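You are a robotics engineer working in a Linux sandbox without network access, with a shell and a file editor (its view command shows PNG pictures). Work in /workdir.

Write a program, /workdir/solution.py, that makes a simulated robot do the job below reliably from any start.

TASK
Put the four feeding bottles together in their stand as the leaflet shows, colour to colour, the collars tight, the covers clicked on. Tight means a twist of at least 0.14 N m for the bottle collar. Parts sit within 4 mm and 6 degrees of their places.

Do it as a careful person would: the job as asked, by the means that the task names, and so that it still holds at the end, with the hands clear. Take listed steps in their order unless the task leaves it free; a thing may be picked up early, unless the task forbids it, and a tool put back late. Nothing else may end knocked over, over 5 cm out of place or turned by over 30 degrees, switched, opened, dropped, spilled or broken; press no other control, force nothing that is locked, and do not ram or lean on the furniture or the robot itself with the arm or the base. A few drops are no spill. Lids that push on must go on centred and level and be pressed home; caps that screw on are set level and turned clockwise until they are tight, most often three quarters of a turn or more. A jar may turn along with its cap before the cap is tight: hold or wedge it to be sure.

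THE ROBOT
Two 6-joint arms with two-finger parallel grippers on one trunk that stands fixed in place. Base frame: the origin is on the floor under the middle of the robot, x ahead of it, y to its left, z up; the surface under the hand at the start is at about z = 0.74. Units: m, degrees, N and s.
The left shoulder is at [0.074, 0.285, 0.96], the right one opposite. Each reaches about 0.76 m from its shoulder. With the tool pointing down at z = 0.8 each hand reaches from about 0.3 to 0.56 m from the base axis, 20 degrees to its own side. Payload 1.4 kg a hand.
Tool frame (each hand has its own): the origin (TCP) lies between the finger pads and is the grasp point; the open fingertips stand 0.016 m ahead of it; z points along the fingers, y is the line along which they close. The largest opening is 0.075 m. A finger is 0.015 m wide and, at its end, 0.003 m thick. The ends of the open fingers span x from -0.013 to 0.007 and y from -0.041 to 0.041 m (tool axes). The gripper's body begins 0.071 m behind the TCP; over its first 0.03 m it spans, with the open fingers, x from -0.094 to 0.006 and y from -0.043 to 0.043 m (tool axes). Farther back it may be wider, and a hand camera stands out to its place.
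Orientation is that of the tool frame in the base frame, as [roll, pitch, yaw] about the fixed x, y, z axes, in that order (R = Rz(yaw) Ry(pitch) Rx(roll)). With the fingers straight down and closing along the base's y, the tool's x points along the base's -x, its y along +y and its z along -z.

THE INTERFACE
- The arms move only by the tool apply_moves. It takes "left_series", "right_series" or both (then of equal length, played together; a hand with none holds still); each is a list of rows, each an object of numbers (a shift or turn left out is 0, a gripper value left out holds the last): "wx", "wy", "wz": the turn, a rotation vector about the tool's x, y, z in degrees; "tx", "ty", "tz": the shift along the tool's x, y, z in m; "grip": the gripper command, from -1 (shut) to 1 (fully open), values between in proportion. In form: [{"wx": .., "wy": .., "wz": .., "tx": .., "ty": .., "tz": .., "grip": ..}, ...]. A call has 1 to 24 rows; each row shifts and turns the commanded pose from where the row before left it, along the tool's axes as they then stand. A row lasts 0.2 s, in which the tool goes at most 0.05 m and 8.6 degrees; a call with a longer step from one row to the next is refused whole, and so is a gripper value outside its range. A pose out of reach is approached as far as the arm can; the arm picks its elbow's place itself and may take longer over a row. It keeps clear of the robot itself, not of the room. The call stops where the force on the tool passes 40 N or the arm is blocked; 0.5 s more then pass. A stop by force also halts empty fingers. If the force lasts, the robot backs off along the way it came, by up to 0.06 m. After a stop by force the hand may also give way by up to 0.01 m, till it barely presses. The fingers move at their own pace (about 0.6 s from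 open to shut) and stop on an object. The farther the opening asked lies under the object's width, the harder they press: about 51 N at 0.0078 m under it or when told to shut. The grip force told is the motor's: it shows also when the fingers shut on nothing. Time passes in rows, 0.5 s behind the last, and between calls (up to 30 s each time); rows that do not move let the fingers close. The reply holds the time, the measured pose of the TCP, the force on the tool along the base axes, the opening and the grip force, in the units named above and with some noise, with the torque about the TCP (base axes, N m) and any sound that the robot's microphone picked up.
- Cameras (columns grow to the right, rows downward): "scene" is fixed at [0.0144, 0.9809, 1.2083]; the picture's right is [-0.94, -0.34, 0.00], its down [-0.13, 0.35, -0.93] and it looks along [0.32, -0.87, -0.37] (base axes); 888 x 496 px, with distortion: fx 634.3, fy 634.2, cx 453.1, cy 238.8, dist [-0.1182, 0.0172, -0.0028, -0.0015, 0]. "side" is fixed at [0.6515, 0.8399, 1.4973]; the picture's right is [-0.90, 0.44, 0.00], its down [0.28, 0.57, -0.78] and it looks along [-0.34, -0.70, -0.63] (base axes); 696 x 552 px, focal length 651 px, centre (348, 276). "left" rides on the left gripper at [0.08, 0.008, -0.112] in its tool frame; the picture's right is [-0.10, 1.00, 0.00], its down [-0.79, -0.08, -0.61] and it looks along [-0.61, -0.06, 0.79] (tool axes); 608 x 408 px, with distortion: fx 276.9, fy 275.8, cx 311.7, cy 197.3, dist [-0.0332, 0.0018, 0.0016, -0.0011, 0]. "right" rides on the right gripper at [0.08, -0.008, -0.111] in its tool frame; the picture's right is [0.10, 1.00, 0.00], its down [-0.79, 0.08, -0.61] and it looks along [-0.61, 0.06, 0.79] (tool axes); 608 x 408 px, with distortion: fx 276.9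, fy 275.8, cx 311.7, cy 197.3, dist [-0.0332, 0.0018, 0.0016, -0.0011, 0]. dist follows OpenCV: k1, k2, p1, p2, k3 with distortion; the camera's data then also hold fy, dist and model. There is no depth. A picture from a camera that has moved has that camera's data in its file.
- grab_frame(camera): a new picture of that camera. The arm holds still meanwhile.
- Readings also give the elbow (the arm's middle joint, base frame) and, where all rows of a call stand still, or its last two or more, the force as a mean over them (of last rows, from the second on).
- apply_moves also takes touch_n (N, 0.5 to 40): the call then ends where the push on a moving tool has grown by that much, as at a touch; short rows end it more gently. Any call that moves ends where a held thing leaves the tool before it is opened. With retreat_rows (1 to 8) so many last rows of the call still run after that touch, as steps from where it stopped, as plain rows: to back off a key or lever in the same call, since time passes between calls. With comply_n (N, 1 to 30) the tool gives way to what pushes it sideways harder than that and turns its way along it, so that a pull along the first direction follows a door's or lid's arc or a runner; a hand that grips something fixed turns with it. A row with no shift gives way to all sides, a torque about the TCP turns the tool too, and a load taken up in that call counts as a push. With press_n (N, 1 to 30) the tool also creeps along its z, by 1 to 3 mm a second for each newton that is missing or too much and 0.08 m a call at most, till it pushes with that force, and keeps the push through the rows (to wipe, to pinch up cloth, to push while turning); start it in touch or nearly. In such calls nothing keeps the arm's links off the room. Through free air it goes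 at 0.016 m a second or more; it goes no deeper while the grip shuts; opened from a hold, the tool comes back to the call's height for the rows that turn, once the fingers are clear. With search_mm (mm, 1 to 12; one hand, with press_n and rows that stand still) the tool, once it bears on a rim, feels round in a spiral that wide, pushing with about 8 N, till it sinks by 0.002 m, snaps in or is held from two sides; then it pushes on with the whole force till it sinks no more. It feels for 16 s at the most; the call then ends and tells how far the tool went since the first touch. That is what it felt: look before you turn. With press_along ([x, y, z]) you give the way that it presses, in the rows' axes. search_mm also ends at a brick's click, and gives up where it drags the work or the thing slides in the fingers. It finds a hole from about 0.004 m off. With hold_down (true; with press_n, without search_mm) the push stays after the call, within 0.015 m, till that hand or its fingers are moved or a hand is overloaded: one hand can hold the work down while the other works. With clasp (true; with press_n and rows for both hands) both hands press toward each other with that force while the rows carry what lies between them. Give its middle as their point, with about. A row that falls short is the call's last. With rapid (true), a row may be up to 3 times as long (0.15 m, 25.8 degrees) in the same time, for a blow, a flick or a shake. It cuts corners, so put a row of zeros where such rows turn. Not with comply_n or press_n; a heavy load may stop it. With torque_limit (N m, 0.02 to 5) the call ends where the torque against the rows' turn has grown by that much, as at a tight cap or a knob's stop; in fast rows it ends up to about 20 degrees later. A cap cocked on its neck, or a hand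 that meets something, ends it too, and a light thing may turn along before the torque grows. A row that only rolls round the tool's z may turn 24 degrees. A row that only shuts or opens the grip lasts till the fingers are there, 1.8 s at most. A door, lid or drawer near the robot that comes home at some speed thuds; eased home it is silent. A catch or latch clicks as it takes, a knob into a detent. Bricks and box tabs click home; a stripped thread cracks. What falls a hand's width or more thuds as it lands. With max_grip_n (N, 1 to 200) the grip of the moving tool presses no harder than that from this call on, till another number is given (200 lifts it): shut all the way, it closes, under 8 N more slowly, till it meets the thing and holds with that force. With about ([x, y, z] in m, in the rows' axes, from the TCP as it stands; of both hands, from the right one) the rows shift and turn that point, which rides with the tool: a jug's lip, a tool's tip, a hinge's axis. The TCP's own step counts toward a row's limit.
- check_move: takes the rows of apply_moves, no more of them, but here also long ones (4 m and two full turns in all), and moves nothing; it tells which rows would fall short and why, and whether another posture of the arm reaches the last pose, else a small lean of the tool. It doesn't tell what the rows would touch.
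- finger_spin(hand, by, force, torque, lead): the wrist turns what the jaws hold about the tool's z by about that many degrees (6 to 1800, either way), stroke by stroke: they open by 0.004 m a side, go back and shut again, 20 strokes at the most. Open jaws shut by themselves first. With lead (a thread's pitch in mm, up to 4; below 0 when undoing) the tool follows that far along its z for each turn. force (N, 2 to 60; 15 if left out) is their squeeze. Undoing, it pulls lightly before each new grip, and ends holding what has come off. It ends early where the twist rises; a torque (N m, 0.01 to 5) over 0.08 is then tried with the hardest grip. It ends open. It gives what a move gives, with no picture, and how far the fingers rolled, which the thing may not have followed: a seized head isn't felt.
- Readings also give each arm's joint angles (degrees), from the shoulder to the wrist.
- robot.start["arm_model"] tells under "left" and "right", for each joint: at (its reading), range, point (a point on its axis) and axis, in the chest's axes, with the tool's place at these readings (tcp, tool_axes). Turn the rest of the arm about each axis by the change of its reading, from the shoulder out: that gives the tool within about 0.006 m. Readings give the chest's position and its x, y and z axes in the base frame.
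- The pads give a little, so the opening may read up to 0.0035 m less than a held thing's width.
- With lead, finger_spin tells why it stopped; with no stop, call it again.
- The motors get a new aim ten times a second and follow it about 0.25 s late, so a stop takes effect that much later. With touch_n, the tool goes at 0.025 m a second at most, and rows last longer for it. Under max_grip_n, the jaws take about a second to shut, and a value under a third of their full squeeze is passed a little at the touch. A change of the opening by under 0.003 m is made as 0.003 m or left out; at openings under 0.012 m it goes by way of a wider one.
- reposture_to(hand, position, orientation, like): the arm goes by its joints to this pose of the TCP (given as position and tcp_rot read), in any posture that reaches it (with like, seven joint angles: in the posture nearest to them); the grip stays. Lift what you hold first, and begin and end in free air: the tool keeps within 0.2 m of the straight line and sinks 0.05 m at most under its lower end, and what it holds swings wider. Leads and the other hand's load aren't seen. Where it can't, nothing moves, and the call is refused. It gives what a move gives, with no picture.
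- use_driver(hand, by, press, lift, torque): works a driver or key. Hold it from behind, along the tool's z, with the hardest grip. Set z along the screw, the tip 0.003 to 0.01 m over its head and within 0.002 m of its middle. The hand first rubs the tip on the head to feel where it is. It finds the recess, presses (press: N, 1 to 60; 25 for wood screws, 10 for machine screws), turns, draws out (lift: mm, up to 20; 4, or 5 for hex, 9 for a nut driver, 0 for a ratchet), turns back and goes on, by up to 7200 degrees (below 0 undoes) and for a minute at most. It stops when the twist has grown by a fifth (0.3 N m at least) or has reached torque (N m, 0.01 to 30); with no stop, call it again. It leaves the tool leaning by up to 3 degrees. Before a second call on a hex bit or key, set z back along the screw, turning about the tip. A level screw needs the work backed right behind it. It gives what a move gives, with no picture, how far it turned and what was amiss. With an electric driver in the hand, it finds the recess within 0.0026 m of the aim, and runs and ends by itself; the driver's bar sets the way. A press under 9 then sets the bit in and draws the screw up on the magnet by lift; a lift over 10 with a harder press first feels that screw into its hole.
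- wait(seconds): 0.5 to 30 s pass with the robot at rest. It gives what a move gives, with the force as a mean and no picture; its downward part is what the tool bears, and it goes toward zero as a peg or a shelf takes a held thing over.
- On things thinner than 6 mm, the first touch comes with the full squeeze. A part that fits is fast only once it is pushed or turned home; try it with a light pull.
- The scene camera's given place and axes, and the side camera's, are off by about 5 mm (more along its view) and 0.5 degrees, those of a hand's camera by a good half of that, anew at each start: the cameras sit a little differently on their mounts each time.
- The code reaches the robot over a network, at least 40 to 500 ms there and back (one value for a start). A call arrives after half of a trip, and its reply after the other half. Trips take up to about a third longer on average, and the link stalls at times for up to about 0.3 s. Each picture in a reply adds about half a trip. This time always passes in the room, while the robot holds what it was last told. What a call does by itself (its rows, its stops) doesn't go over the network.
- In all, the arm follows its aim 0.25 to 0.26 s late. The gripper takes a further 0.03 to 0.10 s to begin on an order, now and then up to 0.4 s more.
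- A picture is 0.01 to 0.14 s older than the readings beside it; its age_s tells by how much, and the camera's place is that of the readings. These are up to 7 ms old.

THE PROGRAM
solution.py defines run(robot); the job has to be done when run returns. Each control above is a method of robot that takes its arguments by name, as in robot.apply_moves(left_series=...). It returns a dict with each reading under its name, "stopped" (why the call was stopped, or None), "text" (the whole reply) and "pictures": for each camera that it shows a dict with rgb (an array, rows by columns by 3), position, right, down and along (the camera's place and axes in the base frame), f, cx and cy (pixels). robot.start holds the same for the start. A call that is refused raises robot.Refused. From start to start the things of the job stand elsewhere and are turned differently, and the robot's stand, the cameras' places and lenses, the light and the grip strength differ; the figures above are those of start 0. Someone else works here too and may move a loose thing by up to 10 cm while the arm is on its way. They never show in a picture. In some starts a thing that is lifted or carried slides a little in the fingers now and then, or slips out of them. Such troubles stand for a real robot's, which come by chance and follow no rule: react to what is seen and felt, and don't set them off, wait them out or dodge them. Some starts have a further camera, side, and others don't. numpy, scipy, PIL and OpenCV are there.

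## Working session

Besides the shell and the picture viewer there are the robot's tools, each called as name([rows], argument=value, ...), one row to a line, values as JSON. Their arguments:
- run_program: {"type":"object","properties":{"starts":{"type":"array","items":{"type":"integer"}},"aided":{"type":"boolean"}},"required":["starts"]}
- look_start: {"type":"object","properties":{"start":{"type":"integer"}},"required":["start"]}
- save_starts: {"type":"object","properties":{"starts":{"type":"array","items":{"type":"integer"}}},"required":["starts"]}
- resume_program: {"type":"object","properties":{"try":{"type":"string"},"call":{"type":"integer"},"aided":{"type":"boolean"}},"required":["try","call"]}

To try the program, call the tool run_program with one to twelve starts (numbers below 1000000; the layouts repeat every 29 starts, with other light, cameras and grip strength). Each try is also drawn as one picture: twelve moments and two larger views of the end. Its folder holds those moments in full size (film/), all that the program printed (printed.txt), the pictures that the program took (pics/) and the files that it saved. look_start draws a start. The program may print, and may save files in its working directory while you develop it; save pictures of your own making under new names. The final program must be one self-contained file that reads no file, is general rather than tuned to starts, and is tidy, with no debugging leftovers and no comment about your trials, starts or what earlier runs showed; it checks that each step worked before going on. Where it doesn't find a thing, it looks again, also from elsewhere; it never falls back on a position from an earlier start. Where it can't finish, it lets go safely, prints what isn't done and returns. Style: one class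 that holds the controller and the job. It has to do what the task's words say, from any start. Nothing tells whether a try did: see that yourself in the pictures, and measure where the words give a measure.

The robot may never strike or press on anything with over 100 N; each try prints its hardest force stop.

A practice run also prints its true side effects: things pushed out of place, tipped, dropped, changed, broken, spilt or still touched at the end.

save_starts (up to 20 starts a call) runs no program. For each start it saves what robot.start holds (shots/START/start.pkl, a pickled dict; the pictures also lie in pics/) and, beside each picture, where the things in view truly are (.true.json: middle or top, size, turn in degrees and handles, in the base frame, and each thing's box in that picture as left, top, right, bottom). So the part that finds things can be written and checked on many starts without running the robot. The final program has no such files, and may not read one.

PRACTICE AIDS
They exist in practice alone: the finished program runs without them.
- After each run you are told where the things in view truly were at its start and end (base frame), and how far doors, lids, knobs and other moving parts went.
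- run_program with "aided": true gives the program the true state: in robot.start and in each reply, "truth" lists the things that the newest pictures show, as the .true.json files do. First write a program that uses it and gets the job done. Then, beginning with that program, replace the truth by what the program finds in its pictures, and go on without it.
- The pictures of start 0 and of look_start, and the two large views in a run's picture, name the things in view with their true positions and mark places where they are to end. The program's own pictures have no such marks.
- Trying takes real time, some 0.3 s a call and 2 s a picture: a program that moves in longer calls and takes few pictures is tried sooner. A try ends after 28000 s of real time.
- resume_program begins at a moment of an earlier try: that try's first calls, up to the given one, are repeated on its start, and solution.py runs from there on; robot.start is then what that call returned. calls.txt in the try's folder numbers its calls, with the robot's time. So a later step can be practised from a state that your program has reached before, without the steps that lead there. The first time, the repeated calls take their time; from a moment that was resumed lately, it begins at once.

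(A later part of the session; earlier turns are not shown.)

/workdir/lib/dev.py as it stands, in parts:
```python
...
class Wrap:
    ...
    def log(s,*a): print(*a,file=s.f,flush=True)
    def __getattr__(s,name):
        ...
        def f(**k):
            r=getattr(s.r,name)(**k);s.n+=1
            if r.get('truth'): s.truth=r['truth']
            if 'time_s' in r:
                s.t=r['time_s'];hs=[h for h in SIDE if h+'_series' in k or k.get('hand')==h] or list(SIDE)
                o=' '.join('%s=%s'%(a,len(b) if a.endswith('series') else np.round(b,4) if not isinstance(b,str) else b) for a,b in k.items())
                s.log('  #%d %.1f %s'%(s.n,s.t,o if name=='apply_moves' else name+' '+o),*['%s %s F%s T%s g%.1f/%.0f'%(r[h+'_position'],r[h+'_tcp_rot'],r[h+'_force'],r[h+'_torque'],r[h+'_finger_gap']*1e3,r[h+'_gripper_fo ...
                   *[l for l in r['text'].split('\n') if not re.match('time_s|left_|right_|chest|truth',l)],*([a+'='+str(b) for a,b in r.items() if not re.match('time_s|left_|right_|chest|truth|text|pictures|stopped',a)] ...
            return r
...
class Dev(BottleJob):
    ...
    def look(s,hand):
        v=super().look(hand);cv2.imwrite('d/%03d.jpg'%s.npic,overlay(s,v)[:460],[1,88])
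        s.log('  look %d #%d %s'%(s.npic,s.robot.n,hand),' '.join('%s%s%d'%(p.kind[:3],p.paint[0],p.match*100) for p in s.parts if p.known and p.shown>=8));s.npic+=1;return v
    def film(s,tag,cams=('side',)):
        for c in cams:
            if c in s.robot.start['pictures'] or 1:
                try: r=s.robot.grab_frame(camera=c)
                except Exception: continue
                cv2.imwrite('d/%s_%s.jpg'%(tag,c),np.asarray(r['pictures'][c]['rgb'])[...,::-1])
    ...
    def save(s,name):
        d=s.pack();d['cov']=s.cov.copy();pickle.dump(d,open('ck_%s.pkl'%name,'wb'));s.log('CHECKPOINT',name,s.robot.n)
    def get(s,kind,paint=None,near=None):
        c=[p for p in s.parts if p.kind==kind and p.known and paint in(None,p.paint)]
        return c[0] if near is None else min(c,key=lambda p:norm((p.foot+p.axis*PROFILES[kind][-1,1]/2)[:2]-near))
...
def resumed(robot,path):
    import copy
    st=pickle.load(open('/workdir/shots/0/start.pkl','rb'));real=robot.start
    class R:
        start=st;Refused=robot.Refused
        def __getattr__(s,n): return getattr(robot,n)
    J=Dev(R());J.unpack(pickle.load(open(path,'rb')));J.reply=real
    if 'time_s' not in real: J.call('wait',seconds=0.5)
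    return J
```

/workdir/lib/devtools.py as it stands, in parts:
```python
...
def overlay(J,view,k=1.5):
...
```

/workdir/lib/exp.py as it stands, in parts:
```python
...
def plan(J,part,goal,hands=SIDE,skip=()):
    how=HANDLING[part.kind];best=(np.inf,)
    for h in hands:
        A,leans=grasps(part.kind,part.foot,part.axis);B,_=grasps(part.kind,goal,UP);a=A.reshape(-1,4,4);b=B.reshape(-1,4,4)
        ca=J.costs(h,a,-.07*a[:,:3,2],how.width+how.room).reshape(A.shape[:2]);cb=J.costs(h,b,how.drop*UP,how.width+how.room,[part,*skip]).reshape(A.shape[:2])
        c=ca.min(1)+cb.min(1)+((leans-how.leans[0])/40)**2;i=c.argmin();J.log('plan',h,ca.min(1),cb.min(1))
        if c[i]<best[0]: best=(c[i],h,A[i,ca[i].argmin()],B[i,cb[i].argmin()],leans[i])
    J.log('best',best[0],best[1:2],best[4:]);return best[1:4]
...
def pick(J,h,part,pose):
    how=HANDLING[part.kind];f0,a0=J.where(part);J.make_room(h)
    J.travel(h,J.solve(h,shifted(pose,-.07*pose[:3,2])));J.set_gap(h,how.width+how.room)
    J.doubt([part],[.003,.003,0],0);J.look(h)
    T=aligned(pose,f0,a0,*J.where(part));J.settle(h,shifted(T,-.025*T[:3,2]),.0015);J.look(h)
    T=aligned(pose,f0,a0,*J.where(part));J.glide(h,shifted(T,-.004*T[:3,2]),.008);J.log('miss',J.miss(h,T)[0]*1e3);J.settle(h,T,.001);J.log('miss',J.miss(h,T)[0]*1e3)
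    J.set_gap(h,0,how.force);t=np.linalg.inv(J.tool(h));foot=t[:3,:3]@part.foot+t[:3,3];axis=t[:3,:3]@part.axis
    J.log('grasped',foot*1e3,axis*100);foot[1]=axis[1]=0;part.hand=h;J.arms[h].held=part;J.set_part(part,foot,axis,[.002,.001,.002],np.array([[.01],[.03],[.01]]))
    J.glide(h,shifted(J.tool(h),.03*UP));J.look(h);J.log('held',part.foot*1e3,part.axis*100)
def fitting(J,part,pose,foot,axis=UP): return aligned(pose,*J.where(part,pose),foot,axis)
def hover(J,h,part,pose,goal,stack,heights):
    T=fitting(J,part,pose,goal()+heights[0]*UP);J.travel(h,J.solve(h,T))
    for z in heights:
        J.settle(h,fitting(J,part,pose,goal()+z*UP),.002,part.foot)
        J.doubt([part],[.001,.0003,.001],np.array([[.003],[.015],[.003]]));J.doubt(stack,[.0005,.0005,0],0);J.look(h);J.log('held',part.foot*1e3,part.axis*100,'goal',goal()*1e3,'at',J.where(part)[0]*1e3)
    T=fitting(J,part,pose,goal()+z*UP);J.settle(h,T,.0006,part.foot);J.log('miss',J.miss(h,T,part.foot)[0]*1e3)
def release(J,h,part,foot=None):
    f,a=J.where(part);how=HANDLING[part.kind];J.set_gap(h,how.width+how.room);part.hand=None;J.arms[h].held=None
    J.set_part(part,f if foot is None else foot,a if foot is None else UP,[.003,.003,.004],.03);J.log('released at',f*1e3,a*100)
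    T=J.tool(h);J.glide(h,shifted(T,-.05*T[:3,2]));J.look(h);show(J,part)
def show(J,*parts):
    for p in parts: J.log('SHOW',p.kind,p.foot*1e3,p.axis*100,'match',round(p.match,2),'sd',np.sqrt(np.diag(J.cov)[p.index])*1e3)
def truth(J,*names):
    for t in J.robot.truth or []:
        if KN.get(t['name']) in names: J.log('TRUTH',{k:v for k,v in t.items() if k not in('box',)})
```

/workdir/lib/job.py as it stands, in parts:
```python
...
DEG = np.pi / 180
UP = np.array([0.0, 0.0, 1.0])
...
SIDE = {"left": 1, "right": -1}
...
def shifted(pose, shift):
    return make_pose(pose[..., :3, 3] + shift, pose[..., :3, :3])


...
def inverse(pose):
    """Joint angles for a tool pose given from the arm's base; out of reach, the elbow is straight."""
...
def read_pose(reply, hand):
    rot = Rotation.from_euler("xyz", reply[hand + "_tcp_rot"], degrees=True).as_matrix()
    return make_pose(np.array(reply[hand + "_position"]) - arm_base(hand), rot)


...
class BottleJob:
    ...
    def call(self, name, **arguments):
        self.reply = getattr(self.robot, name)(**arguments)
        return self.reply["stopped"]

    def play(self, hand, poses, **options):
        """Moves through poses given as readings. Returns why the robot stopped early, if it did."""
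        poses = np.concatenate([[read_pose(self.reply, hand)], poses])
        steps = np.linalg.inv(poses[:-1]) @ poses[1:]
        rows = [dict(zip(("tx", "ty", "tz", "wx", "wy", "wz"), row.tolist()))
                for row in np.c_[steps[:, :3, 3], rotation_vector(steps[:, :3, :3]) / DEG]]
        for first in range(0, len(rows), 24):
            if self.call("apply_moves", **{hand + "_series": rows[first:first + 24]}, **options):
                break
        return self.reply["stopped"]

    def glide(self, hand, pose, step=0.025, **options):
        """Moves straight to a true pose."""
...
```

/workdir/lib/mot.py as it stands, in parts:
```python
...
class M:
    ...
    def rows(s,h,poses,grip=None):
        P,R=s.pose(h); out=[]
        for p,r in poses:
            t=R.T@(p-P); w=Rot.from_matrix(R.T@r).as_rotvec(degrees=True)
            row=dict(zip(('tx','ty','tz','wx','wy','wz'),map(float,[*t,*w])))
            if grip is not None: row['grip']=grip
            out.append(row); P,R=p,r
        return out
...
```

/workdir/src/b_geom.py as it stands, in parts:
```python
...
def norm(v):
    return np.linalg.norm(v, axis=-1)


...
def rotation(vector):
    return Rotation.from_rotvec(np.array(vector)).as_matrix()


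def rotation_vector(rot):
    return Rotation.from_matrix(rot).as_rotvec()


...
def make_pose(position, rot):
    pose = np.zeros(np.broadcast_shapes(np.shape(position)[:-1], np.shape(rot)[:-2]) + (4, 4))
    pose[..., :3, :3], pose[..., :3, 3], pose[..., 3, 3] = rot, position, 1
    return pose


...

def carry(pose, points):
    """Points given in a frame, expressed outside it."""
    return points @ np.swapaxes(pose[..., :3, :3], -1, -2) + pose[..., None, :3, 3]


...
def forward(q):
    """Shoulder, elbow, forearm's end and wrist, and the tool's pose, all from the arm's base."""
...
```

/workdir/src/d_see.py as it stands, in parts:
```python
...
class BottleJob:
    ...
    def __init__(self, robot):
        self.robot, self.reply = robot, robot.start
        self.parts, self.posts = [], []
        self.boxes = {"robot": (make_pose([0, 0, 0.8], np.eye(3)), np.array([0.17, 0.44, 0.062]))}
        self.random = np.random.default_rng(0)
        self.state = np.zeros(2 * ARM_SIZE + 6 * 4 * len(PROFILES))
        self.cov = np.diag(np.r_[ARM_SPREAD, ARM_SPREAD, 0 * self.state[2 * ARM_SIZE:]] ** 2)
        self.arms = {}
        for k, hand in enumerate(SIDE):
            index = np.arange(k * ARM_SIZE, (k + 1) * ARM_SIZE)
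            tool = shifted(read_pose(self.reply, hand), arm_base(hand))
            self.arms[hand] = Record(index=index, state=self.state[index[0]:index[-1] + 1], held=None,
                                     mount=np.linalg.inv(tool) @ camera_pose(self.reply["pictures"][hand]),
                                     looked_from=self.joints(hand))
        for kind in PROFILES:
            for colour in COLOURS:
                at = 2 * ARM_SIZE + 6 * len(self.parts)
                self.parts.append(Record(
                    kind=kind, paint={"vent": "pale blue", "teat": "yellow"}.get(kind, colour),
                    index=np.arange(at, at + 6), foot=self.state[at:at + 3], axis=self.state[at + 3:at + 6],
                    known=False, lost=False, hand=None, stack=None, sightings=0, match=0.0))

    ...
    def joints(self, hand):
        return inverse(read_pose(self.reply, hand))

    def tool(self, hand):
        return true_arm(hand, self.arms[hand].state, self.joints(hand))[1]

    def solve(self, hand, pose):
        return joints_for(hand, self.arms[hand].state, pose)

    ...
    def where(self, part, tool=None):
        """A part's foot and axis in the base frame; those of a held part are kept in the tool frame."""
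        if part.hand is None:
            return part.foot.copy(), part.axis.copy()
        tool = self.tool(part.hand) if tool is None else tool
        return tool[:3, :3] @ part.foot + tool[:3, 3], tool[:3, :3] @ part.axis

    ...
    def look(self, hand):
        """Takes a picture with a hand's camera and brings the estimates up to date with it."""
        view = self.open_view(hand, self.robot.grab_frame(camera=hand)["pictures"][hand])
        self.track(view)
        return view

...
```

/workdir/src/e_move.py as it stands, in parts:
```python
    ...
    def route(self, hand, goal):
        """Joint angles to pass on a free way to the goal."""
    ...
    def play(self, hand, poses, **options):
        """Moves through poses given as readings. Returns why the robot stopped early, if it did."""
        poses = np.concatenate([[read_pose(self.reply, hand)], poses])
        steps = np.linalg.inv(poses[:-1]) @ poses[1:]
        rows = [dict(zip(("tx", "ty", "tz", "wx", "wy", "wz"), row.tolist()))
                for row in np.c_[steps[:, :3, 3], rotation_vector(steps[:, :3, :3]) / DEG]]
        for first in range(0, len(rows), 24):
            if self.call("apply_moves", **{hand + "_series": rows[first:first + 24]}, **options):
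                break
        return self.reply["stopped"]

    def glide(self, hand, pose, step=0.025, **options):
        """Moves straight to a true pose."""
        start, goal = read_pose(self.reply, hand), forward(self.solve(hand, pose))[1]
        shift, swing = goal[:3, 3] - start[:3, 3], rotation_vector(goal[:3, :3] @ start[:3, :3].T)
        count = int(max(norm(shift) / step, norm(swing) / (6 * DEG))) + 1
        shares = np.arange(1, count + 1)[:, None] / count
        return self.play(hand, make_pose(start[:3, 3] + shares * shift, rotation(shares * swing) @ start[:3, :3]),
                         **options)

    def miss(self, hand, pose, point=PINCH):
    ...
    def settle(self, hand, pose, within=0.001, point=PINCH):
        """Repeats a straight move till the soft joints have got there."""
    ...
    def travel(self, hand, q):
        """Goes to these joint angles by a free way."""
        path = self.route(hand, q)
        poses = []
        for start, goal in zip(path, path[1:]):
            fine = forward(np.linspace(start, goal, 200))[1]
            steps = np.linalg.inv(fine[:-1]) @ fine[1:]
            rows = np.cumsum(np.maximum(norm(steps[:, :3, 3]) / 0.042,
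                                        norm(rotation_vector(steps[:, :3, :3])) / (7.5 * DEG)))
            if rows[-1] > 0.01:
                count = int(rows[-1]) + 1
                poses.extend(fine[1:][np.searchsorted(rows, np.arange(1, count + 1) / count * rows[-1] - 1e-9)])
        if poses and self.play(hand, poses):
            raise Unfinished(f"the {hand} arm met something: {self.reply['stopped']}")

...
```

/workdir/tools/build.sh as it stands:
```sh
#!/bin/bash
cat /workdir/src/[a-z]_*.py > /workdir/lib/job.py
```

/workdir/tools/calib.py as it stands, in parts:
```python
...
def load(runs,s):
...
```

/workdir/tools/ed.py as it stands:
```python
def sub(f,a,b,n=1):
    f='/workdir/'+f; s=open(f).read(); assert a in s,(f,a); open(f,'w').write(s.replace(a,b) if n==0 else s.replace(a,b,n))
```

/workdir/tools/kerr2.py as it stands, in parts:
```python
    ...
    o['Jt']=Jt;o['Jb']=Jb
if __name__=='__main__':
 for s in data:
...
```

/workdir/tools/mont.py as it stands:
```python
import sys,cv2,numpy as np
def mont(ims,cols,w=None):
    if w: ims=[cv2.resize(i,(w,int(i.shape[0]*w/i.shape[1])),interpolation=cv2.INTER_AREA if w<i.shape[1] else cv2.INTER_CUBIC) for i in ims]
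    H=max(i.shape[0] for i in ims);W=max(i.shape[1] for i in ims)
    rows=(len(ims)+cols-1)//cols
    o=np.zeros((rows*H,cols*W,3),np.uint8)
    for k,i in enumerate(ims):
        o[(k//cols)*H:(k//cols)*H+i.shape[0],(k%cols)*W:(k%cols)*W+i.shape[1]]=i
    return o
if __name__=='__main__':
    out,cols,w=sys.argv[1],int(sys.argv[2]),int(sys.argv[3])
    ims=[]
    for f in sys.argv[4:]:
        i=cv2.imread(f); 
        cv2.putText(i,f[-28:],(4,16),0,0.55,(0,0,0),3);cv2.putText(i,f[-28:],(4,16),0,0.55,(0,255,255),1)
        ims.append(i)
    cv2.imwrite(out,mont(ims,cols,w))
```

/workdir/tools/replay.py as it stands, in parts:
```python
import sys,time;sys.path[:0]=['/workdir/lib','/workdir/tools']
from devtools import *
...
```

```bash
cd /workdir; python3 - <<'EOF'
import sys;sys.path[:0]=['/workdir/tools']
from ed import sub
sub('lib/dev.py',"if not re.match('time_s|left_|right_|chest|truth',l)]","if not re.match('time_s|left_|right_|chest|truth|.*joints allow',l)]")
sub('lib/dev.py',"'time_s|left_|right_|chest|truth|text|pictures|stopped'","'time_s|left_|right_|chest|truth|text|pictures|stopped|.*joints allow'")
EOF
sed 's/left joints allow.*//' runs/007_start0/log.txt | cut -c1-260; ls runs/007_start0/d; python3 tools/mont.py v/a.png 3 620 runs/007_start0/d/0*.jpg runs/007_start0/d/[bc]_side.jpg
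```

```text
plan left [1.63 2.01 2.62 3.94  inf  inf  inf 1.8  1.1  1.06 1.03 1.01 1.   0.98 0.97 0.96 0.96 0.96] [0.22 0.21 0.2  0.2  0.23 0.26 0.1  0.06 0.06 0.06 0.06 0.06 0.06 0.06 0.06 0.07 0.09 0.13]
plan right [inf inf inf inf inf inf inf inf inf inf inf inf inf inf inf inf inf inf] [ inf  inf  inf  inf  inf  inf  inf  inf  inf  inf  inf  inf 0.18 0.08 0.07 0.06 0.06 0.09]
best 1.2245193325316612 ('left',) (np.int64(20),)
  #53 82.8 left_series=12 [0.5559, 0.3133, 0.8984] [-178.4, 18.9, -168.6] F[-3.7, -0.3, 0.0] T[0.02, 0.04, 0.02] g74.9/0 
  #54 83.9 left_series=1 max_grip_n=200 [0.5555, 0.3132, 0.8972] [-178.3, 18.7, -168.3] F[-1.0, -0.1, 0.0] T[-0.02, -0.02, -0.04] g68.1/0 
  look 24 #55 left botg75
  #56 85.4 left_series=2 [0.5689, 0.3166, 0.8522] [-178.6, 18.2, -168.2] F[-9.6, -1.7, -1.0] T[0.02, -0.02, 0.09] g68.1/0 
  look 25 #57 left botg79
  #58 87.1 left_series=3 [0.5762, 0.3171, 0.8325] [-178.7, 18.2, -168.7] F[4.0, 0.3, -0.8] T[0.0, 0.09, 0.02] g68.1/0 
miss [ 1.93  1.67 -3.9 ]
  #59 87.9 left_series=1 [0.5782, 0.3197, 0.8291] [-178.7, 18.3, -168.7] F[-2.0, -0.9, -0.4] T[0.0, -0.01, 0.02] g68.1/0 
  #60 88.8 left_series=1 [0.5795, 0.3192, 0.8291] [-178.3, 18.6, -168.6] F[-0.1, -0.7, 0.5] T[0.01, 0.01, 0.02] g68.1/0 
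  #61 89.7 left_series=1 [0.5783, 0.3191, 0.8276] [-178.3, 18.4, -168.3] F[1.0, 0.1, 0.4] T[-0.01, 0.0, 0.01] g68.1/0 
  #62 90.6 left_series=1 [0.5778, 0.3187, 0.827] [-178.3, 18.2, -168.3] F[0.4, -0.2, 0.4] T[-0.02, -0.01, -0.02] g68.1/0 
  #63 91.5 left_series=1 [0.577, 0.3189, 0.8282] [-178.7, 18.1, -168.4] F[-3.4, 0.0, 0.7] T[0.0, -0.04, 0.04] g68.1/0 
  #64 92.5 left_series=1 [0.578, 0.3183, 0.8297] [-178.7, 18.2, -168.5] F[-7.5, 0.0, -0.6] T[0.04, -0.09, 0.02] g68.1/0 
  #65 93.4 left_series=1 [0.5791, 0.3191, 0.8279] [-178.2, 18.4, -168.3] F[0.9, 0.7, 0.4] T[-0.03, -0.01, 0.03] g68.1/0 
miss [-0.97 -0.3   0.74]
  #66 95.1 left_series=1 max_grip_n=30 [0.5779, 0.3188, 0.8275] [-178.3, 18.1, -168.4] F[0.7, -0.1, -0.4] T[-0.01, 0.02, 0.01] g48.6/29 
grasped [29.52  0.22 86.06] [-33.91  -0.32 -94.07]
  #67 96.1 left_series=2 [0.5762, 0.3196, 0.8512] [-178.4, 17.3, -168.4] F[8.3, -0.8, -1.1] T[0.01, -0.03, 0.08] g48.6/30 
  look 26 #68 left botg100
held [30.31  0.21 84.65] [-34.7   -0.03 -93.79]
  #69 98.8 left_series=8 [0.4781, 0.144, 0.8881] [-178.0, 19.7, 162.1] F[3.5, -2.4, 1.6] T[0.0, 0.05, 0.05] g48.6/29 
  #70 99.6 left_series=1 [0.4756, 0.1452, 0.882] [-177.9, 18.5, 161.5] F[-4.1, 1.2, -1.0] T[0.01, -0.02, 0.06] g48.6/29 
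  look 27 #71 left rinp98 rinb90 riny98 ring64 botg86 covg72
held [29.92  0.26 84.79] [-34.32   0.02 -93.93] goal [482.89 147.66 746.98] at [482.04 148.08 795.98]
  #72 100.9 left_series=1 [0.4779, 0.1433, 0.8695] [-178.0, 18.5, 161.7] F[5.1, -1.6, 0.9] T[-0.01, 0.09, -0.01] g48.6/29 
  #73 101.8 left_series=1 [0.4752, 0.145, 0.865] [-178.0, 18.1, 161.8] F[0.2, 0.4, 0.4] T[-0.03, 0.03, 0.04] g48.6/29 
  #74 102.8 left_series=1 [0.4755, 0.1454, 0.8665] [-177.9, 18.0, 161.8] F[3.6, -2.5, 0.3] T[0.02, 0.05, 0.09] g48.6/30 
  #75 103.8 left_series=1 [0.4772, 0.1444, 0.868] [-177.9, 18.4, 161.8] F[4.7, -2.1, -0.2] T[0.03, 0.02, -0.01] g48.6/29 
  look 28 #76 left rinp98 rinb89 riny97 ring69 botg85 covg76
held [29.81  0.33 84.89] [-34.16  -0.01 -93.99] goal [482.61 147.82 746.98] at [483.04 147.44 781.31]
  #77 105.0 left_series=1 [0.4768, 0.1449, 0.8679] [-177.9, 18.4, 161.8] F[6.2, -3.3, -1.3] T[0.01, -0.07, 0.0] g48.6/29 
  #78 105.9 left_series=1 [0.4769, 0.1449, 0.8678] [-177.9, 18.5, 162.1] F[1.6, -0.8, -0.4] T[0.01, 0.01, -0.02] g48.6/29 
  #79 107.0 left_series=1 [0.476, 0.145, 0.8676] [-177.8, 18.4, 162.0] F[-1.3, 0.3, -1.6] T[-0.04, -0.04, 0.05] g48.6/29 
  #80 107.8 left_series=1 [0.4757, 0.145, 0.8681] [-177.9, 18.4, 162.0] F[-0.9, -0.1, -1.8] T[0.03, 0.01, 0.01] g48.6/29 
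  #81 109.0 left_series=1 [0.4773, 0.1451, 0.8699] [-177.8, 18.6, 162.0] F[-4.0, 1.3, -1.4] T[-0.01, -0.04, 0.02] g48.6/29 
  #82 109.9 left_series=1 [0.4778, 0.1451, 0.8709] [-177.5, 18.7, 161.7] F[0.1, 0.2, -0.5] T[0.01, -0.03, 0.06] g48.6/29 
  #83 110.8 left_series=1 [0.4761, 0.1448, 0.8687] [-177.8, 18.4, 161.9] F[-6.9, 2.4, -0.5] T[-0.04, -0.04, -0.07] g48.6/29 
miss [ 0.7   0.12 -0.03]
  #85 113.8 left_series=9 touch_n=6 [0.4777, 0.1449, 0.8344] [-177.7, 18.6, 162.0] F[1.7, -0.4, 0.3] T[0.03, 0.05, -0.02] g48.6/29 
at [483.92 147.68 747.75] [482.61 147.82 746.98]
CHECKPOINT bottle_in 86
  #87 115.4 left_series=3 [0.4772, 0.1438, 0.8341] [-177.7, 18.8, 153.2] F[-2.5, -0.2, -0.6] T[0.03, 0.03, -0.02] g48.6/29 
  #88 116.7 left_series=3 [0.4766, 0.1446, 0.8348] [-177.4, 19.3, 144.0] F[-1.5, -0.3, -0.4] T[0.02, -0.01, 0.04] g48.6/29 
  #89 117.9 left_series=3 [0.4775, 0.1451, 0.8351] [-176.8, 19.2, 135.4] F[-1.7, 1.4, -0.4] T[-0.03, -0.03, -0.03] g48.6/29 
  look 29 #90 left rinp100 rinb100 riny100 ring77 botg98 venp50 venp45 colg79 covb22 covy98
  #91 119.7 left_series=1 max_grip_n=200 [0.4776, 0.1446, 0.8349] [-176.7, 19.4, 135.1] F[-0.2, 0.2, 0.3] T[0.01, 0.03, -0.01] g67.6/0 
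released at [484.48 149.43 749.35] [  0.13   0.6  100.  ]
  #92 120.8 left_series=2 [0.4673, 0.1574, 0.8782] [-176.6, 19.4, 135.1] F[1.8, 0.1, -1.1] T[0.0, -0.01, 0.01] g67.6/0 
  look 30 #93 left rinp93 rinb100 riny95 ring82 botg64 venp50 teay45 colg91 covy100
SHOW bottle [482.64 147.61 747.95] [  0.     0.11 100.  ] match 0.65 sd [2.74 2.45 0.5  7.4  9.2  0.  ]
TRUTH {'name': 'bottle stand', 'centre': [0.485, 0.007, 0.758], 'size': [0.36, 0.088, 0.036], 'yaw': 92.0, 'tilt': 0, 'foot_top_z': [0.74, 0.776]}
TRUTH {'name': 'feeding bottle', 'centre': [0.377, 0.393, 0.802], 'size': [0.05, 0.05, 0.124], 'yaw': 113.0, 'tilt': 0, 'foot_top_z': [0.74, 0.864]}
TRUTH {'name': 'feeding bottle', 'centre': [0.267, 0.358, 0.802], 'size': [0.05, 0.05, 0.124], 'yaw': 8.0, 'tilt': 0, 'foot_top_z': [0.74, 0.864]}
TRUTH {'name': 'feeding bottle', 'centre': [0.33, 0.531, 0.802], 'size': [0.05, 0.05, 0.124], 'yaw': 142.0, 'tilt': 0, 'foot_top_z': [0.74, 0.864]}
TRUTH {'name': 'feeding bottle', 'centre': [0.478, 0.141, 0.81], 'size': [0.05, 0.05, 0.124], 'yaw': -41.0, 'tilt': 0, 'foot_top_z': [0.748, 0.872]}
  #95 122.7 wait seconds=0.5 [0.4673, 0.1573, 0.878] [-176.6, 19.4, 135.1] F[0.2, -0.9, -0.7] T[-0.01, 0.0, -0.02] g67.6/0 [0.221, -0.5209, 1.0156] [179.6, 9.9, 125.3] F[0.6, -1.0, 0.6] T[-0.01, -0.03, 0.0] g74.9/0
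CHECKPOINT bottle 95
024.jpg
024.pkl
025.jpg
025.pkl
026.jpg
026.pkl
027.jpg
027.pkl
028.jpg
028.pkl
029.jpg
029.pkl
030.jpg
030.pkl
a_side.jpg
b_side.jpg
c_side.jpg
```

View /workdir/v/a.png

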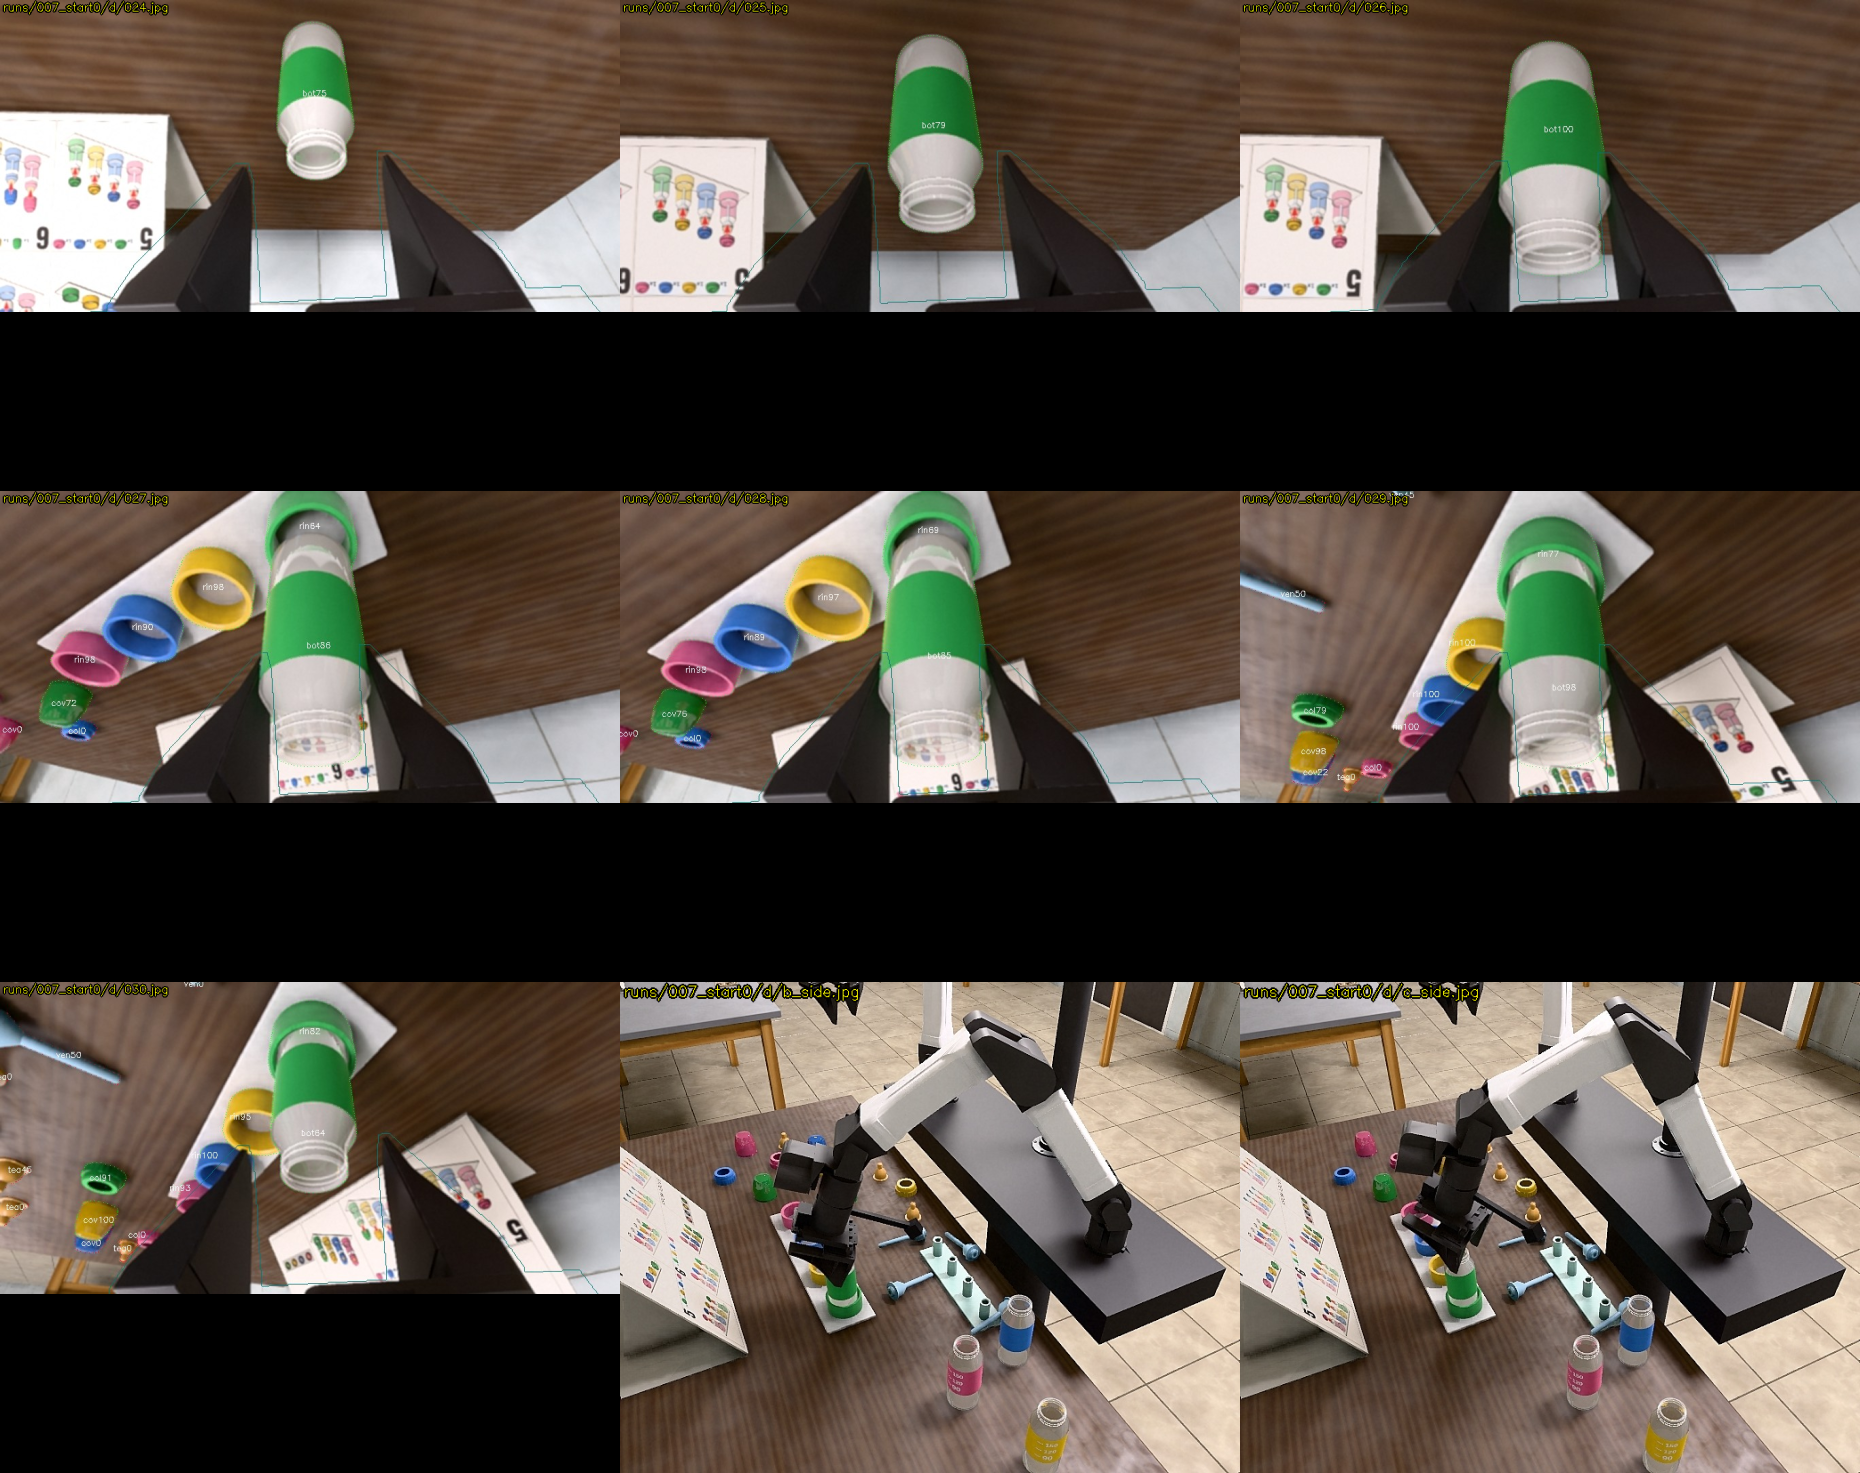

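```bash
cd /workdir; cat > solution.py <<'EOF'
import sys;sys.path.insert(0,'/workdir/lib')
from exp import *
def run(robot):
    J=resumed(robot,'/workdir/runs/007_start0/ck_bottle.pkl');h='left'
    J.glide(h,shifted(J.tool(h),[-.02,.05,.04]));J.call('wait',seconds=2)
    C=read_pose(J.reply,h);f=open('mot.txt','w')
    def step(d,extra=0):
        nonlocal C
        d=np.array(d)/1000;t=C[:3,:3].T@d;C=shifted(C,d)
        J.call('apply_moves',left_series=[dict(tx=t[0],ty=t[1],tz=t[2])]+[{'tx':0}]*extra);rep('step %s'%(d*1e3))
    def rep(tag):
        P=read_pose(J.reply,h);print('%-24s'%tag,round(J.reply['time_s'],1),(P-C)[:3,3]*1e3,(inverse(P)-inverse(C))/DEG,J.reply['left_force'],file=f,flush=True)
    def wait(t): J.call('wait',seconds=t);rep('  wait %.1f'%t)
    for d in([0,0,-20],[20,0,0],[0,20,0],[0,0,20]):
        step(d);wait(.5);wait(.5);wait(2)
    for d in([1,0,0],[-1,0,0],[0,0,-1],[0,1,0]):
        for k in range(4): step(d)
        wait(1)
    for k in range(3): step([0,0,0])
    step([0,0,-20],3);step([0,0,20],3);step([-20,0,0],3);step([0,-20,0],3)
EOF
```

```text
(no output)
```

resume_program(try="007_start0", call=43, aided=true)

```text
start 0: the program ran to its end; ended at 120 s after 45 calls; force stops 0; side effects: none; picture: runs/008_start0/film.png
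truly, at the start (base frame, m): bottle stand middle [0.485, 0.007, 0.758], turned 92.0 degrees; feeding bottle middle [0.377, 0.393, 0.802], turned 113.0 degrees; vent tube middle [0.35, 0.144, 0.751], turned 105.0 degrees; latex teat middle [0.261, -0.043, 0.76], turned -26.0 degrees; feeding bottle middle [0.267, 0.358, 0.802], turned 8.0 degrees; vent tube middle [0.261, 0.285, 0.755], turned -76.0 degrees; latex teat middle [0.266, -0.214, 0.76], turned -95.0 degrees; feeding bottle middle [0.33, 0.531, 0.802], turned 142.0 degrees; vent tube middle [0.315, 0.022, 0.751], turned -99.0 degrees; latex teat middle [0.255, -0.343, 0.76], turned -34.0 degrees; feeding bottle middle [0.578, 0.316, 0.802], turned 16.0 degrees; vent tube middle [0.218, 0.085, 0.751], turned -172.0 degrees; latex teat middle [0.429, -0.444, 0.76], turned -121.0 degrees; bottle collar middle [0.461, -0.371, 0.75], turned 150.0 degrees; teat cover middle [0.522, -0.462, 0.765], turned -146.0 degrees; bottle collar middle [0.592, -0.362, 0.75], turned -1.0 degrees
truly, at the end (base frame, m): bottle stand middle [0.485, 0.007, 0.758], turned 92.0 degrees; feeding bottle middle [0.377, 0.393, 0.802], turned 113.0 degrees; vent tube middle [0.35, 0.144, 0.751], turned 105.0 degrees; latex teat middle [0.261, -0.043, 0.76], turned -26.0 degrees; feeding bottle middle [0.267, 0.358, 0.802], turned 8.0 degrees; vent tube middle [0.261, 0.285, 0.755], turned -76.0 degrees; latex teat middle [0.266, -0.214, 0.76], turned -95.0 degrees; feeding bottle middle [0.33, 0.531, 0.802], turned 142.0 degrees; vent tube middle [0.315, 0.022, 0.751], turned -99.0 degrees; latex teat middle [0.255, -0.343, 0.76], turned -34.0 degrees; feeding bottle middle [0.578, 0.316, 0.802], turned 16.0 degrees; vent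 tube middle [0.218, 0.085, 0.751], turned -172.0 degrees; latex teat middle [0.429, -0.444, 0.76], turned -121.0 degrees; bottle collar middle [0.461, -0.371, 0.75], turned 150.0 degrees; teat cover middle [0.522, -0.462, 0.765], turned -146.0 degrees; bottle collar middle [0.592, -0.362, 0.75], turned -1.0 degrees
```

```bash
cd /workdir; head -3 runs/007_start0/calls.txt; tail -1 runs/007_start0/calls.txt; cat runs/008_start0/mot.txt
```

```text
1 2.3 s apply_moves
2 5.0 s apply_moves
3 5.1 s grab_frame
95 122.7 s wait
step [  0.   0. -20.]    68.2 [-0.3 -0.3 -0.4] [ 0.03  0.48 -0.46  0.59  0.05  0.14] [1.7, 2.7, 1.6]
  wait 0.5               69.4 [-0.1  0.  -0.7] [ 0.02  0.54 -0.47  0.54  0.05  0.13] [0.3, 1.1, 1.1]
  wait 0.5               70.6 [-0.2  0.  -0.7] [ 0.04  0.53 -0.45  0.53  0.05  0.15] [0.0, 0.9, 1.7]
  wait 2.0               73.3 [-0.2  0.  -0.7] [ 0.04  0.53 -0.45  0.53  0.05  0.15] [1.0, 1.0, 0.6]
step [20.  0.  0.]       74.2 [-0.7 -0.6  1.4] [ 0.2  -0.1  -0.21  0.33  0.35  0.29] [-0.6, -1.1, -0.5]
  wait 0.5               75.3 [-0.8 -0.6  1.5] [ 0.21 -0.1  -0.23  0.36  0.37  0.4 ] [-1.2, -0.7, -0.7]
  wait 0.5               76.5 [-0.7 -0.6  1.5] [ 0.19 -0.09 -0.24  0.36  0.37  0.39] [-1.1, -0.2, -0.7]
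  wait 2.0               79.2 [-0.7 -0.5  1.5] [ 0.2  -0.07 -0.27  0.36  0.37  0.4 ] [-0.8, -0.7, -0.4]
step [ 0. 20.  0.]       80.0 [-1.3  0.2  1.4] [ 0.29  0.11 -0.47  0.49  0.24  0.29] [-1.0, -2.4, -1.9]
  wait 0.5               81.2 [-1.2  0.2  1.5] [ 0.28  0.13 -0.52  0.51  0.24  0.28] [0.4, -1.3, -1.2]
  wait 0.5               82.4 [-1.2  0.2  1.5] [ 0.28  0.13 -0.52  0.51  0.24  0.28] [-0.9, -0.5, -1.0]
  wait 2.0               85.1 [-1.3  0.2  1.6] [ 0.29  0.12 -0.53  0.54  0.24  0.29] [0.5, -0.6, -1.0]
step [ 0.  0. 20.]       85.9 [-1.4 -0.6  1.8] [ 0.25 -0.11 -0.29  0.43  0.24  0.24] [-1.5, -4.4, -3.3]
  wait 0.5               87.1 [-1.  -0.8  2.1] [ 0.17 -0.08 -0.41  0.51  0.25  0.27] [-1.8, -1.6, -1.4]
  wait 0.5               88.3 [-1.  -0.8  2.1] [ 0.17 -0.08 -0.41  0.51  0.25  0.27] [-0.8, -1.7, -1.0]
  wait 2.0               90.9 [-1.  -0.8  2.1] [ 0.17 -0.08 -0.41  0.51  0.25  0.27] [-1.1, -0.9, -1.1]
step [1. 0. 0.]          91.8 [-0.6 -0.2  2.4] [ 0.16  0.14 -0.77  0.66  0.26  0.35] [-2.6, -4.5, -4.4]
step [1. 0. 0.]          92.7 [-1.   0.7  2.2] [ 0.29  0.38 -1.05  0.79  0.26  0.38] [-2.1, -1.2, -0.9]
step [1. 0. 0.]          93.5 [-1.8  0.4  2.2] [ 0.38  0.21 -0.82  0.73  0.27  0.47] [0.2, -0.6, -1.0]
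step [1. 0. 0.]          94.4 [-1.2 -0.2  1.8] [ 0.24  0.22 -0.73  0.74  0.24  0.33] [-1.2, -1.7, -2.4]
  wait 1.0               96.1 [-1.2 -0.1  1.7] [ 0.24  0.23 -0.73  0.72  0.24  0.34] [-0.8, -1.4, -1.4]
step [-1.  0.  0.]       97.0 [-1.4  0.6  1.6] [ 0.33  0.36 -0.87  0.73  0.24  0.33] [-0.5, -1.2, -0.7]
step [-1.  0.  0.]       97.9 [0.  0.3 1.7] [ 0.11  0.48 -1.06  0.8   0.2   0.11] [-1.1, -0.6, 0.5]
step [-1.  0.  0.]       98.8 [0.  0.8 1.6] [ 0.15  0.58 -1.17  0.81  0.21  0.15] [0.9, 0.7, 0.2]
step [-1.  0.  0.]       99.6 [0.8 0.7 1.4] [ 0.03  0.64 -1.2   0.77  0.19  0.03] [2.3, 1.0, 0.8]
  wait 1.0               101.3 [0.8 0.6 1.3] [ 0.02  0.61 -1.13  0.74  0.18  0.02] [0.5, 0.8, 1.3]
step [ 0.  0. -1.]       102.1 [0.5 0.2 0.3] [ 0.02  0.7  -1.01  0.82  0.16  0.02] [1.1, 1.7, 0.7]
step [ 0.  0. -1.]       103.0 [ 0.   0.6 -0.1] [ 0.12  0.69 -0.89  0.72  0.17  0.13] [1.2, 1.8, 0.7]
step [ 0.  0. -1.]       103.9 [-0.3  0.6 -0.4] [ 0.31  0.55 -0.63  0.53  0.51  0.31] [1.7, 2.4, 2.2]
step [ 0.  0. -1.]       104.8 [ 0.9 -0.1  0.5] [ 0.03  0.61 -0.93  0.76  0.4   0.23] [2.7, 5.3, 3.9]
  wait 1.0               106.5 [0.1 0.2 0.4] [ 0.17  0.57 -0.85  0.72  0.41  0.27] [0.0, 0.8, -0.4]
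step [0. 1. 0.]          107.3 [-0.3 -0.5  0.4] [ 0.17  0.36 -0.58  0.65  0.39  0.18] [0.6, 0.3, 0.1]
step [0. 1. 0.]          108.2 [-0.2 -0.5  1.3] [ 0.17  0.25 -0.64  0.64  0.41  0.17] [-0.3, -1.5, -1.8]
step [0. 1. 0.]          109.1 [ 0.2 -0.6  2.6] [ 0.11  0.18 -0.87  0.73  0.42  0.11] [-0.8, -2.7, -1.7]
step [0. 1. 0.]          110.0 [-0.2 -1.4  2.6] [ 0.11 -0.05 -0.57  0.66  0.42  0.1 ] [0.0, -1.1, -0.8]
  wait 1.0               111.7 [-0.2 -1.3  2.6] [ 0.11 -0.03 -0.6   0.66  0.42  0.11] [0.3, -1.7, 0.4]
step [0. 0. 0.]          112.6 [-0.2 -1.3  2.6] [ 0.11 -0.03 -0.6   0.66  0.42  0.11] [-0.4, -2.4, -0.5]
step [0. 0. 0.]          113.5 [-0.2 -1.3  2.6] [ 0.11 -0.03 -0.6   0.66  0.42  0.11] [0.4, -0.1, -0.6]
step [0. 0. 0.]          114.3 [-0.2 -1.3  2.6] [ 0.11 -0.03 -0.6   0.66  0.42  0.11] [-0.5, -1.6, -0.5]
step [  0.   0. -20.]    115.8 [ 1.   1.  -0.5] [ 0.09  0.97 -1.15  0.82  0.37  0.2 ] [1.3, 1.2, 1.1]
step [ 0.  0. 20.]       117.3 [ 0.5 -0.6  3.6] [ 0.03  0.2  -1.14  0.87  0.31  0.03] [-1.4, -2.1, -1.0]
step [-20.   0.   0.]    118.7 [ 0.3  1.1 -0.1] [ 0.19  0.86 -1.1   0.79  0.35  0.2 ] [0.6, 1.2, 0.0]
step [  0. -20.   0.]    120.3 [-0.2  1.6 -0.6] [ 0.38  0.73 -0.75  0.49  0.53  0.49] [-0.4, 0.9, 1.0]
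```

```bash
cd /workdir; python3 - <<'EOF'
import sys;sys.path[:0]=['/workdir/tools']
from ed import sub
sub('src/e_move.py','''        poses = np.concatenate([[read_pose(self.reply, hand)], poses])
''','''        arm = self.arms[hand]
        poses = np.concatenate([[arm.aim], poses])
''')
sub('src/e_move.py','''        for first in range(0, len(rows), 24):
            if self.call("apply_moves", **{hand + "_series": rows[first:first + 24]}, **options):
                break
        return self.reply["stopped"]
''','''        if norm(steps[-1, :3, 3]) > 0.012:
            rows.append({"tx": 0.0})  # time for the arm to catch up
        for first in range(0, len(rows), 24):
            if self.call("apply_moves", **{hand + "_series": rows[first:first + 24]}, **options):
                break
        # Friction scatters the arm round its aim, so a small miss counts only in part.
        reached = read_pose(self.reply, hand)
        small = norm((reached - poses[-1])[:3, 3]) < 0.005 and not self.reply["stopped"]
        arm.aim = between(poses[-1], reached, 0.5 if small else 1.0)
        return self.reply["stopped"]
''')
sub('src/e_move.py','''        start, goal = read_pose(self.reply, hand), forward(self.solve(hand, pose))[1]
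        shift, swing = goal[:3, 3] - start[:3, 3], rotation_vector(goal[:3, :3] @ start[:3, :3].T)
        count = int(max(norm(shift) / step, norm(swing) / (6 * DEG))) + 1
        shares = np.arange(1, count + 1)[:, None] / count
        return self.play(hand, make_pose(start[:3, 3] + shares * shift, rotation(shares * swing) @ start[:3, :3]),
                         **options)
''','''        start, goal = self.arms[hand].aim, forward(self.solve(hand, pose))[1]
        swing = norm(rotation_vector(goal[:3, :3] @ start[:3, :3].T))
        count = int(max(norm((goal - start)[:3, 3]) / step, swing / (6 * DEG))) + 1
        return self.play(hand, between(start, goal, np.arange(1, count + 1)[:, None] / count), **options)
''')
sub('src/e_move.py','''        path = self.route(hand, q)
''','''        path = self.route(hand, q)
        path[0] = inverse(self.arms[hand].aim)
''')
sub('src/b_geom.py','''def carry(''','''def between(start, end, share):
    """Poses on the straight way from one pose to another."""
    swing = rotation_vector(end[:3, :3] @ start[:3, :3].T)
    return make_pose(start[:3, 3] + share * (end - start)[:3, 3], rotation(share * swing) @ start[:3, :3])


def carry(''')
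sub('src/d_see.py','looked_from=self.joints(hand))','aim=read_pose(self.reply, hand), looked_from=self.joints(hand))')
sub('lib/dev.py',"    return J\n","    if not all('aim' in a for a in pickle.load(open(path,'rb'))['arms'].values()):\n        for h in SIDE: J.arms[h].aim=read_pose(J.reply,h)\n    return J\n")
sub('lib/exp.py',"J.settle(h,T,.001)","J.settle(h,T,.0015)")
sub('lib/exp.py',"J.settle(h,T,.0006,part.foot)","J.settle(h,T,.001,part.foot)")
sub('lib/exp.py',"+z*UP),.002,part.foot)","+z*UP),.003,part.foot)")
sub('lib/exp.py',"T[:3,2]),.0015);J.look(h)","T[:3,2]),.003);J.look(h)")
sub('lib/exp.py',"J.log('TRUTH',{k:v for k,v in t.items() if k not in('box',)})","J.log('TRUTH',*[v for k,v in t.items() if k not in('box',)]) if t['centre'][2]>.805 or 'stand' in t['name'] else 0")
sub('lib/dev.py',"overlay(s,v)[:460],[1,88])","overlay(s,v,2)[:620],[1,85])")
EOF
tools/build.sh; cat > solution.py <<'EOF'
import sys;sys.path.insert(0,'/workdir/lib')
from exp import *
def run(robot):
    J=resumed(robot,'/workdir/runs/007_start0/ck_bottle.pkl')
    ring=J.get('ring','green');b=J.get('bottle','green');goal=lambda:b.foot+.035*b.axis
    for near in([.355,.147],[.32,.025],[.223,.089]):
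        v=J.get('vent',near=np.array(near));J.log(v.foot,v.axis);r=plan(J,v,goal())
        if r: break
    h,A,B=r;pick(J,h,v,A);J.film('a');hover(J,h,v,B,goal,[b],[.105,.04]);J.film('b')
    J.glide(h,fitting(J,v,B,goal()-.002*UP),.005,touch_n=5);J.log('at',J.where(v)[0]*1e3,goal()*1e3);J.look(h);J.film('c');J.save('vent_in')
    release(J,h,v,goal());truth(J,'bottle','vent');J.call('wait',seconds=.5);J.save('vent')
    t=J.get('teat',near=np.array([.266,-.04]));goal=lambda:b.foot+.127*b.axis
    h,A,B=plan(J,t,goal());pick(J,h,t,A);hover(J,h,t,B,goal,[b,v],[.035,.015])
    J.glide(h,fitting(J,t,B,goal()-.004*UP),.003,touch_n=4);J.log('at',J.where(t)[0]*1e3,goal()*1e3);J.look(h);J.film('d');J.save('teat_in')
    release(J,h,t,goal());show(J,b,v);truth(J,'bottle','vent','teat');J.call('wait',seconds=.5);J.save('teat')
EOF
cat > tools/lg.sh <<'EOF'
#!/bin/bash
# short log: lg.sh run [from] [to]
sed -E 's/(left|right)_series/\1/g; s/, /,/g; s/ +/ /g; s/max_grip_n/G/' /workdir/runs/$1/log.txt | sed -n "${2:-1},${3:-\$}p" | cut -c1-${W:-230}
EOF
chmod +x tools/lg.sh; cat > tools/mont.py <<'EOF'
import sys,cv2,numpy as np
def mont(ims,cols,w=None):
    if w: ims=[cv2.resize(i,(w,int(i.shape[0]*w/i.shape[1])),interpolation=cv2.INTER_AREA if w<i.shape[1] else cv2.INTER_CUBIC) for i in ims]
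    W=max(i.shape[1] for i in ims);rows=[]
    for k in range(0,len(ims),cols):
        o=np.zeros((max(i.shape[0] for i in ims[k:k+cols]),cols*W,3),np.uint8)
        for j,i in enumerate(ims[k:k+cols]): o[:i.shape[0],j*W:j*W+i.shape[1]]=i
        rows.append(o)
    return np.vstack(rows)
if __name__=='__main__':
    # mont.py out cols width [crop=x0,y0,x1,y1] files
    out,cols,w=sys.argv[1],int(sys.argv[2]),int(sys.argv[3]);ims=[];c=None
    for f in sys.argv[4:]:
        if f.startswith('crop='): c=list(map(int,f[5:].split(','))) if f[5:] else None;continue
        i=cv2.imread(f)
        if c: i=i[c[1]:c[3],c[0]:c[2]]
        i=mont([i],1,w);t=f[-14:-4];cv2.putText(i,t,(4,14),0,0.45,(0,0,0),3);cv2.putText(i,t,(4,14),0,0.45,(0,255,255),1);ims.append(i)
    cv2.imwrite(out,mont(ims,cols))
EOF
```

```text
(no output)
```

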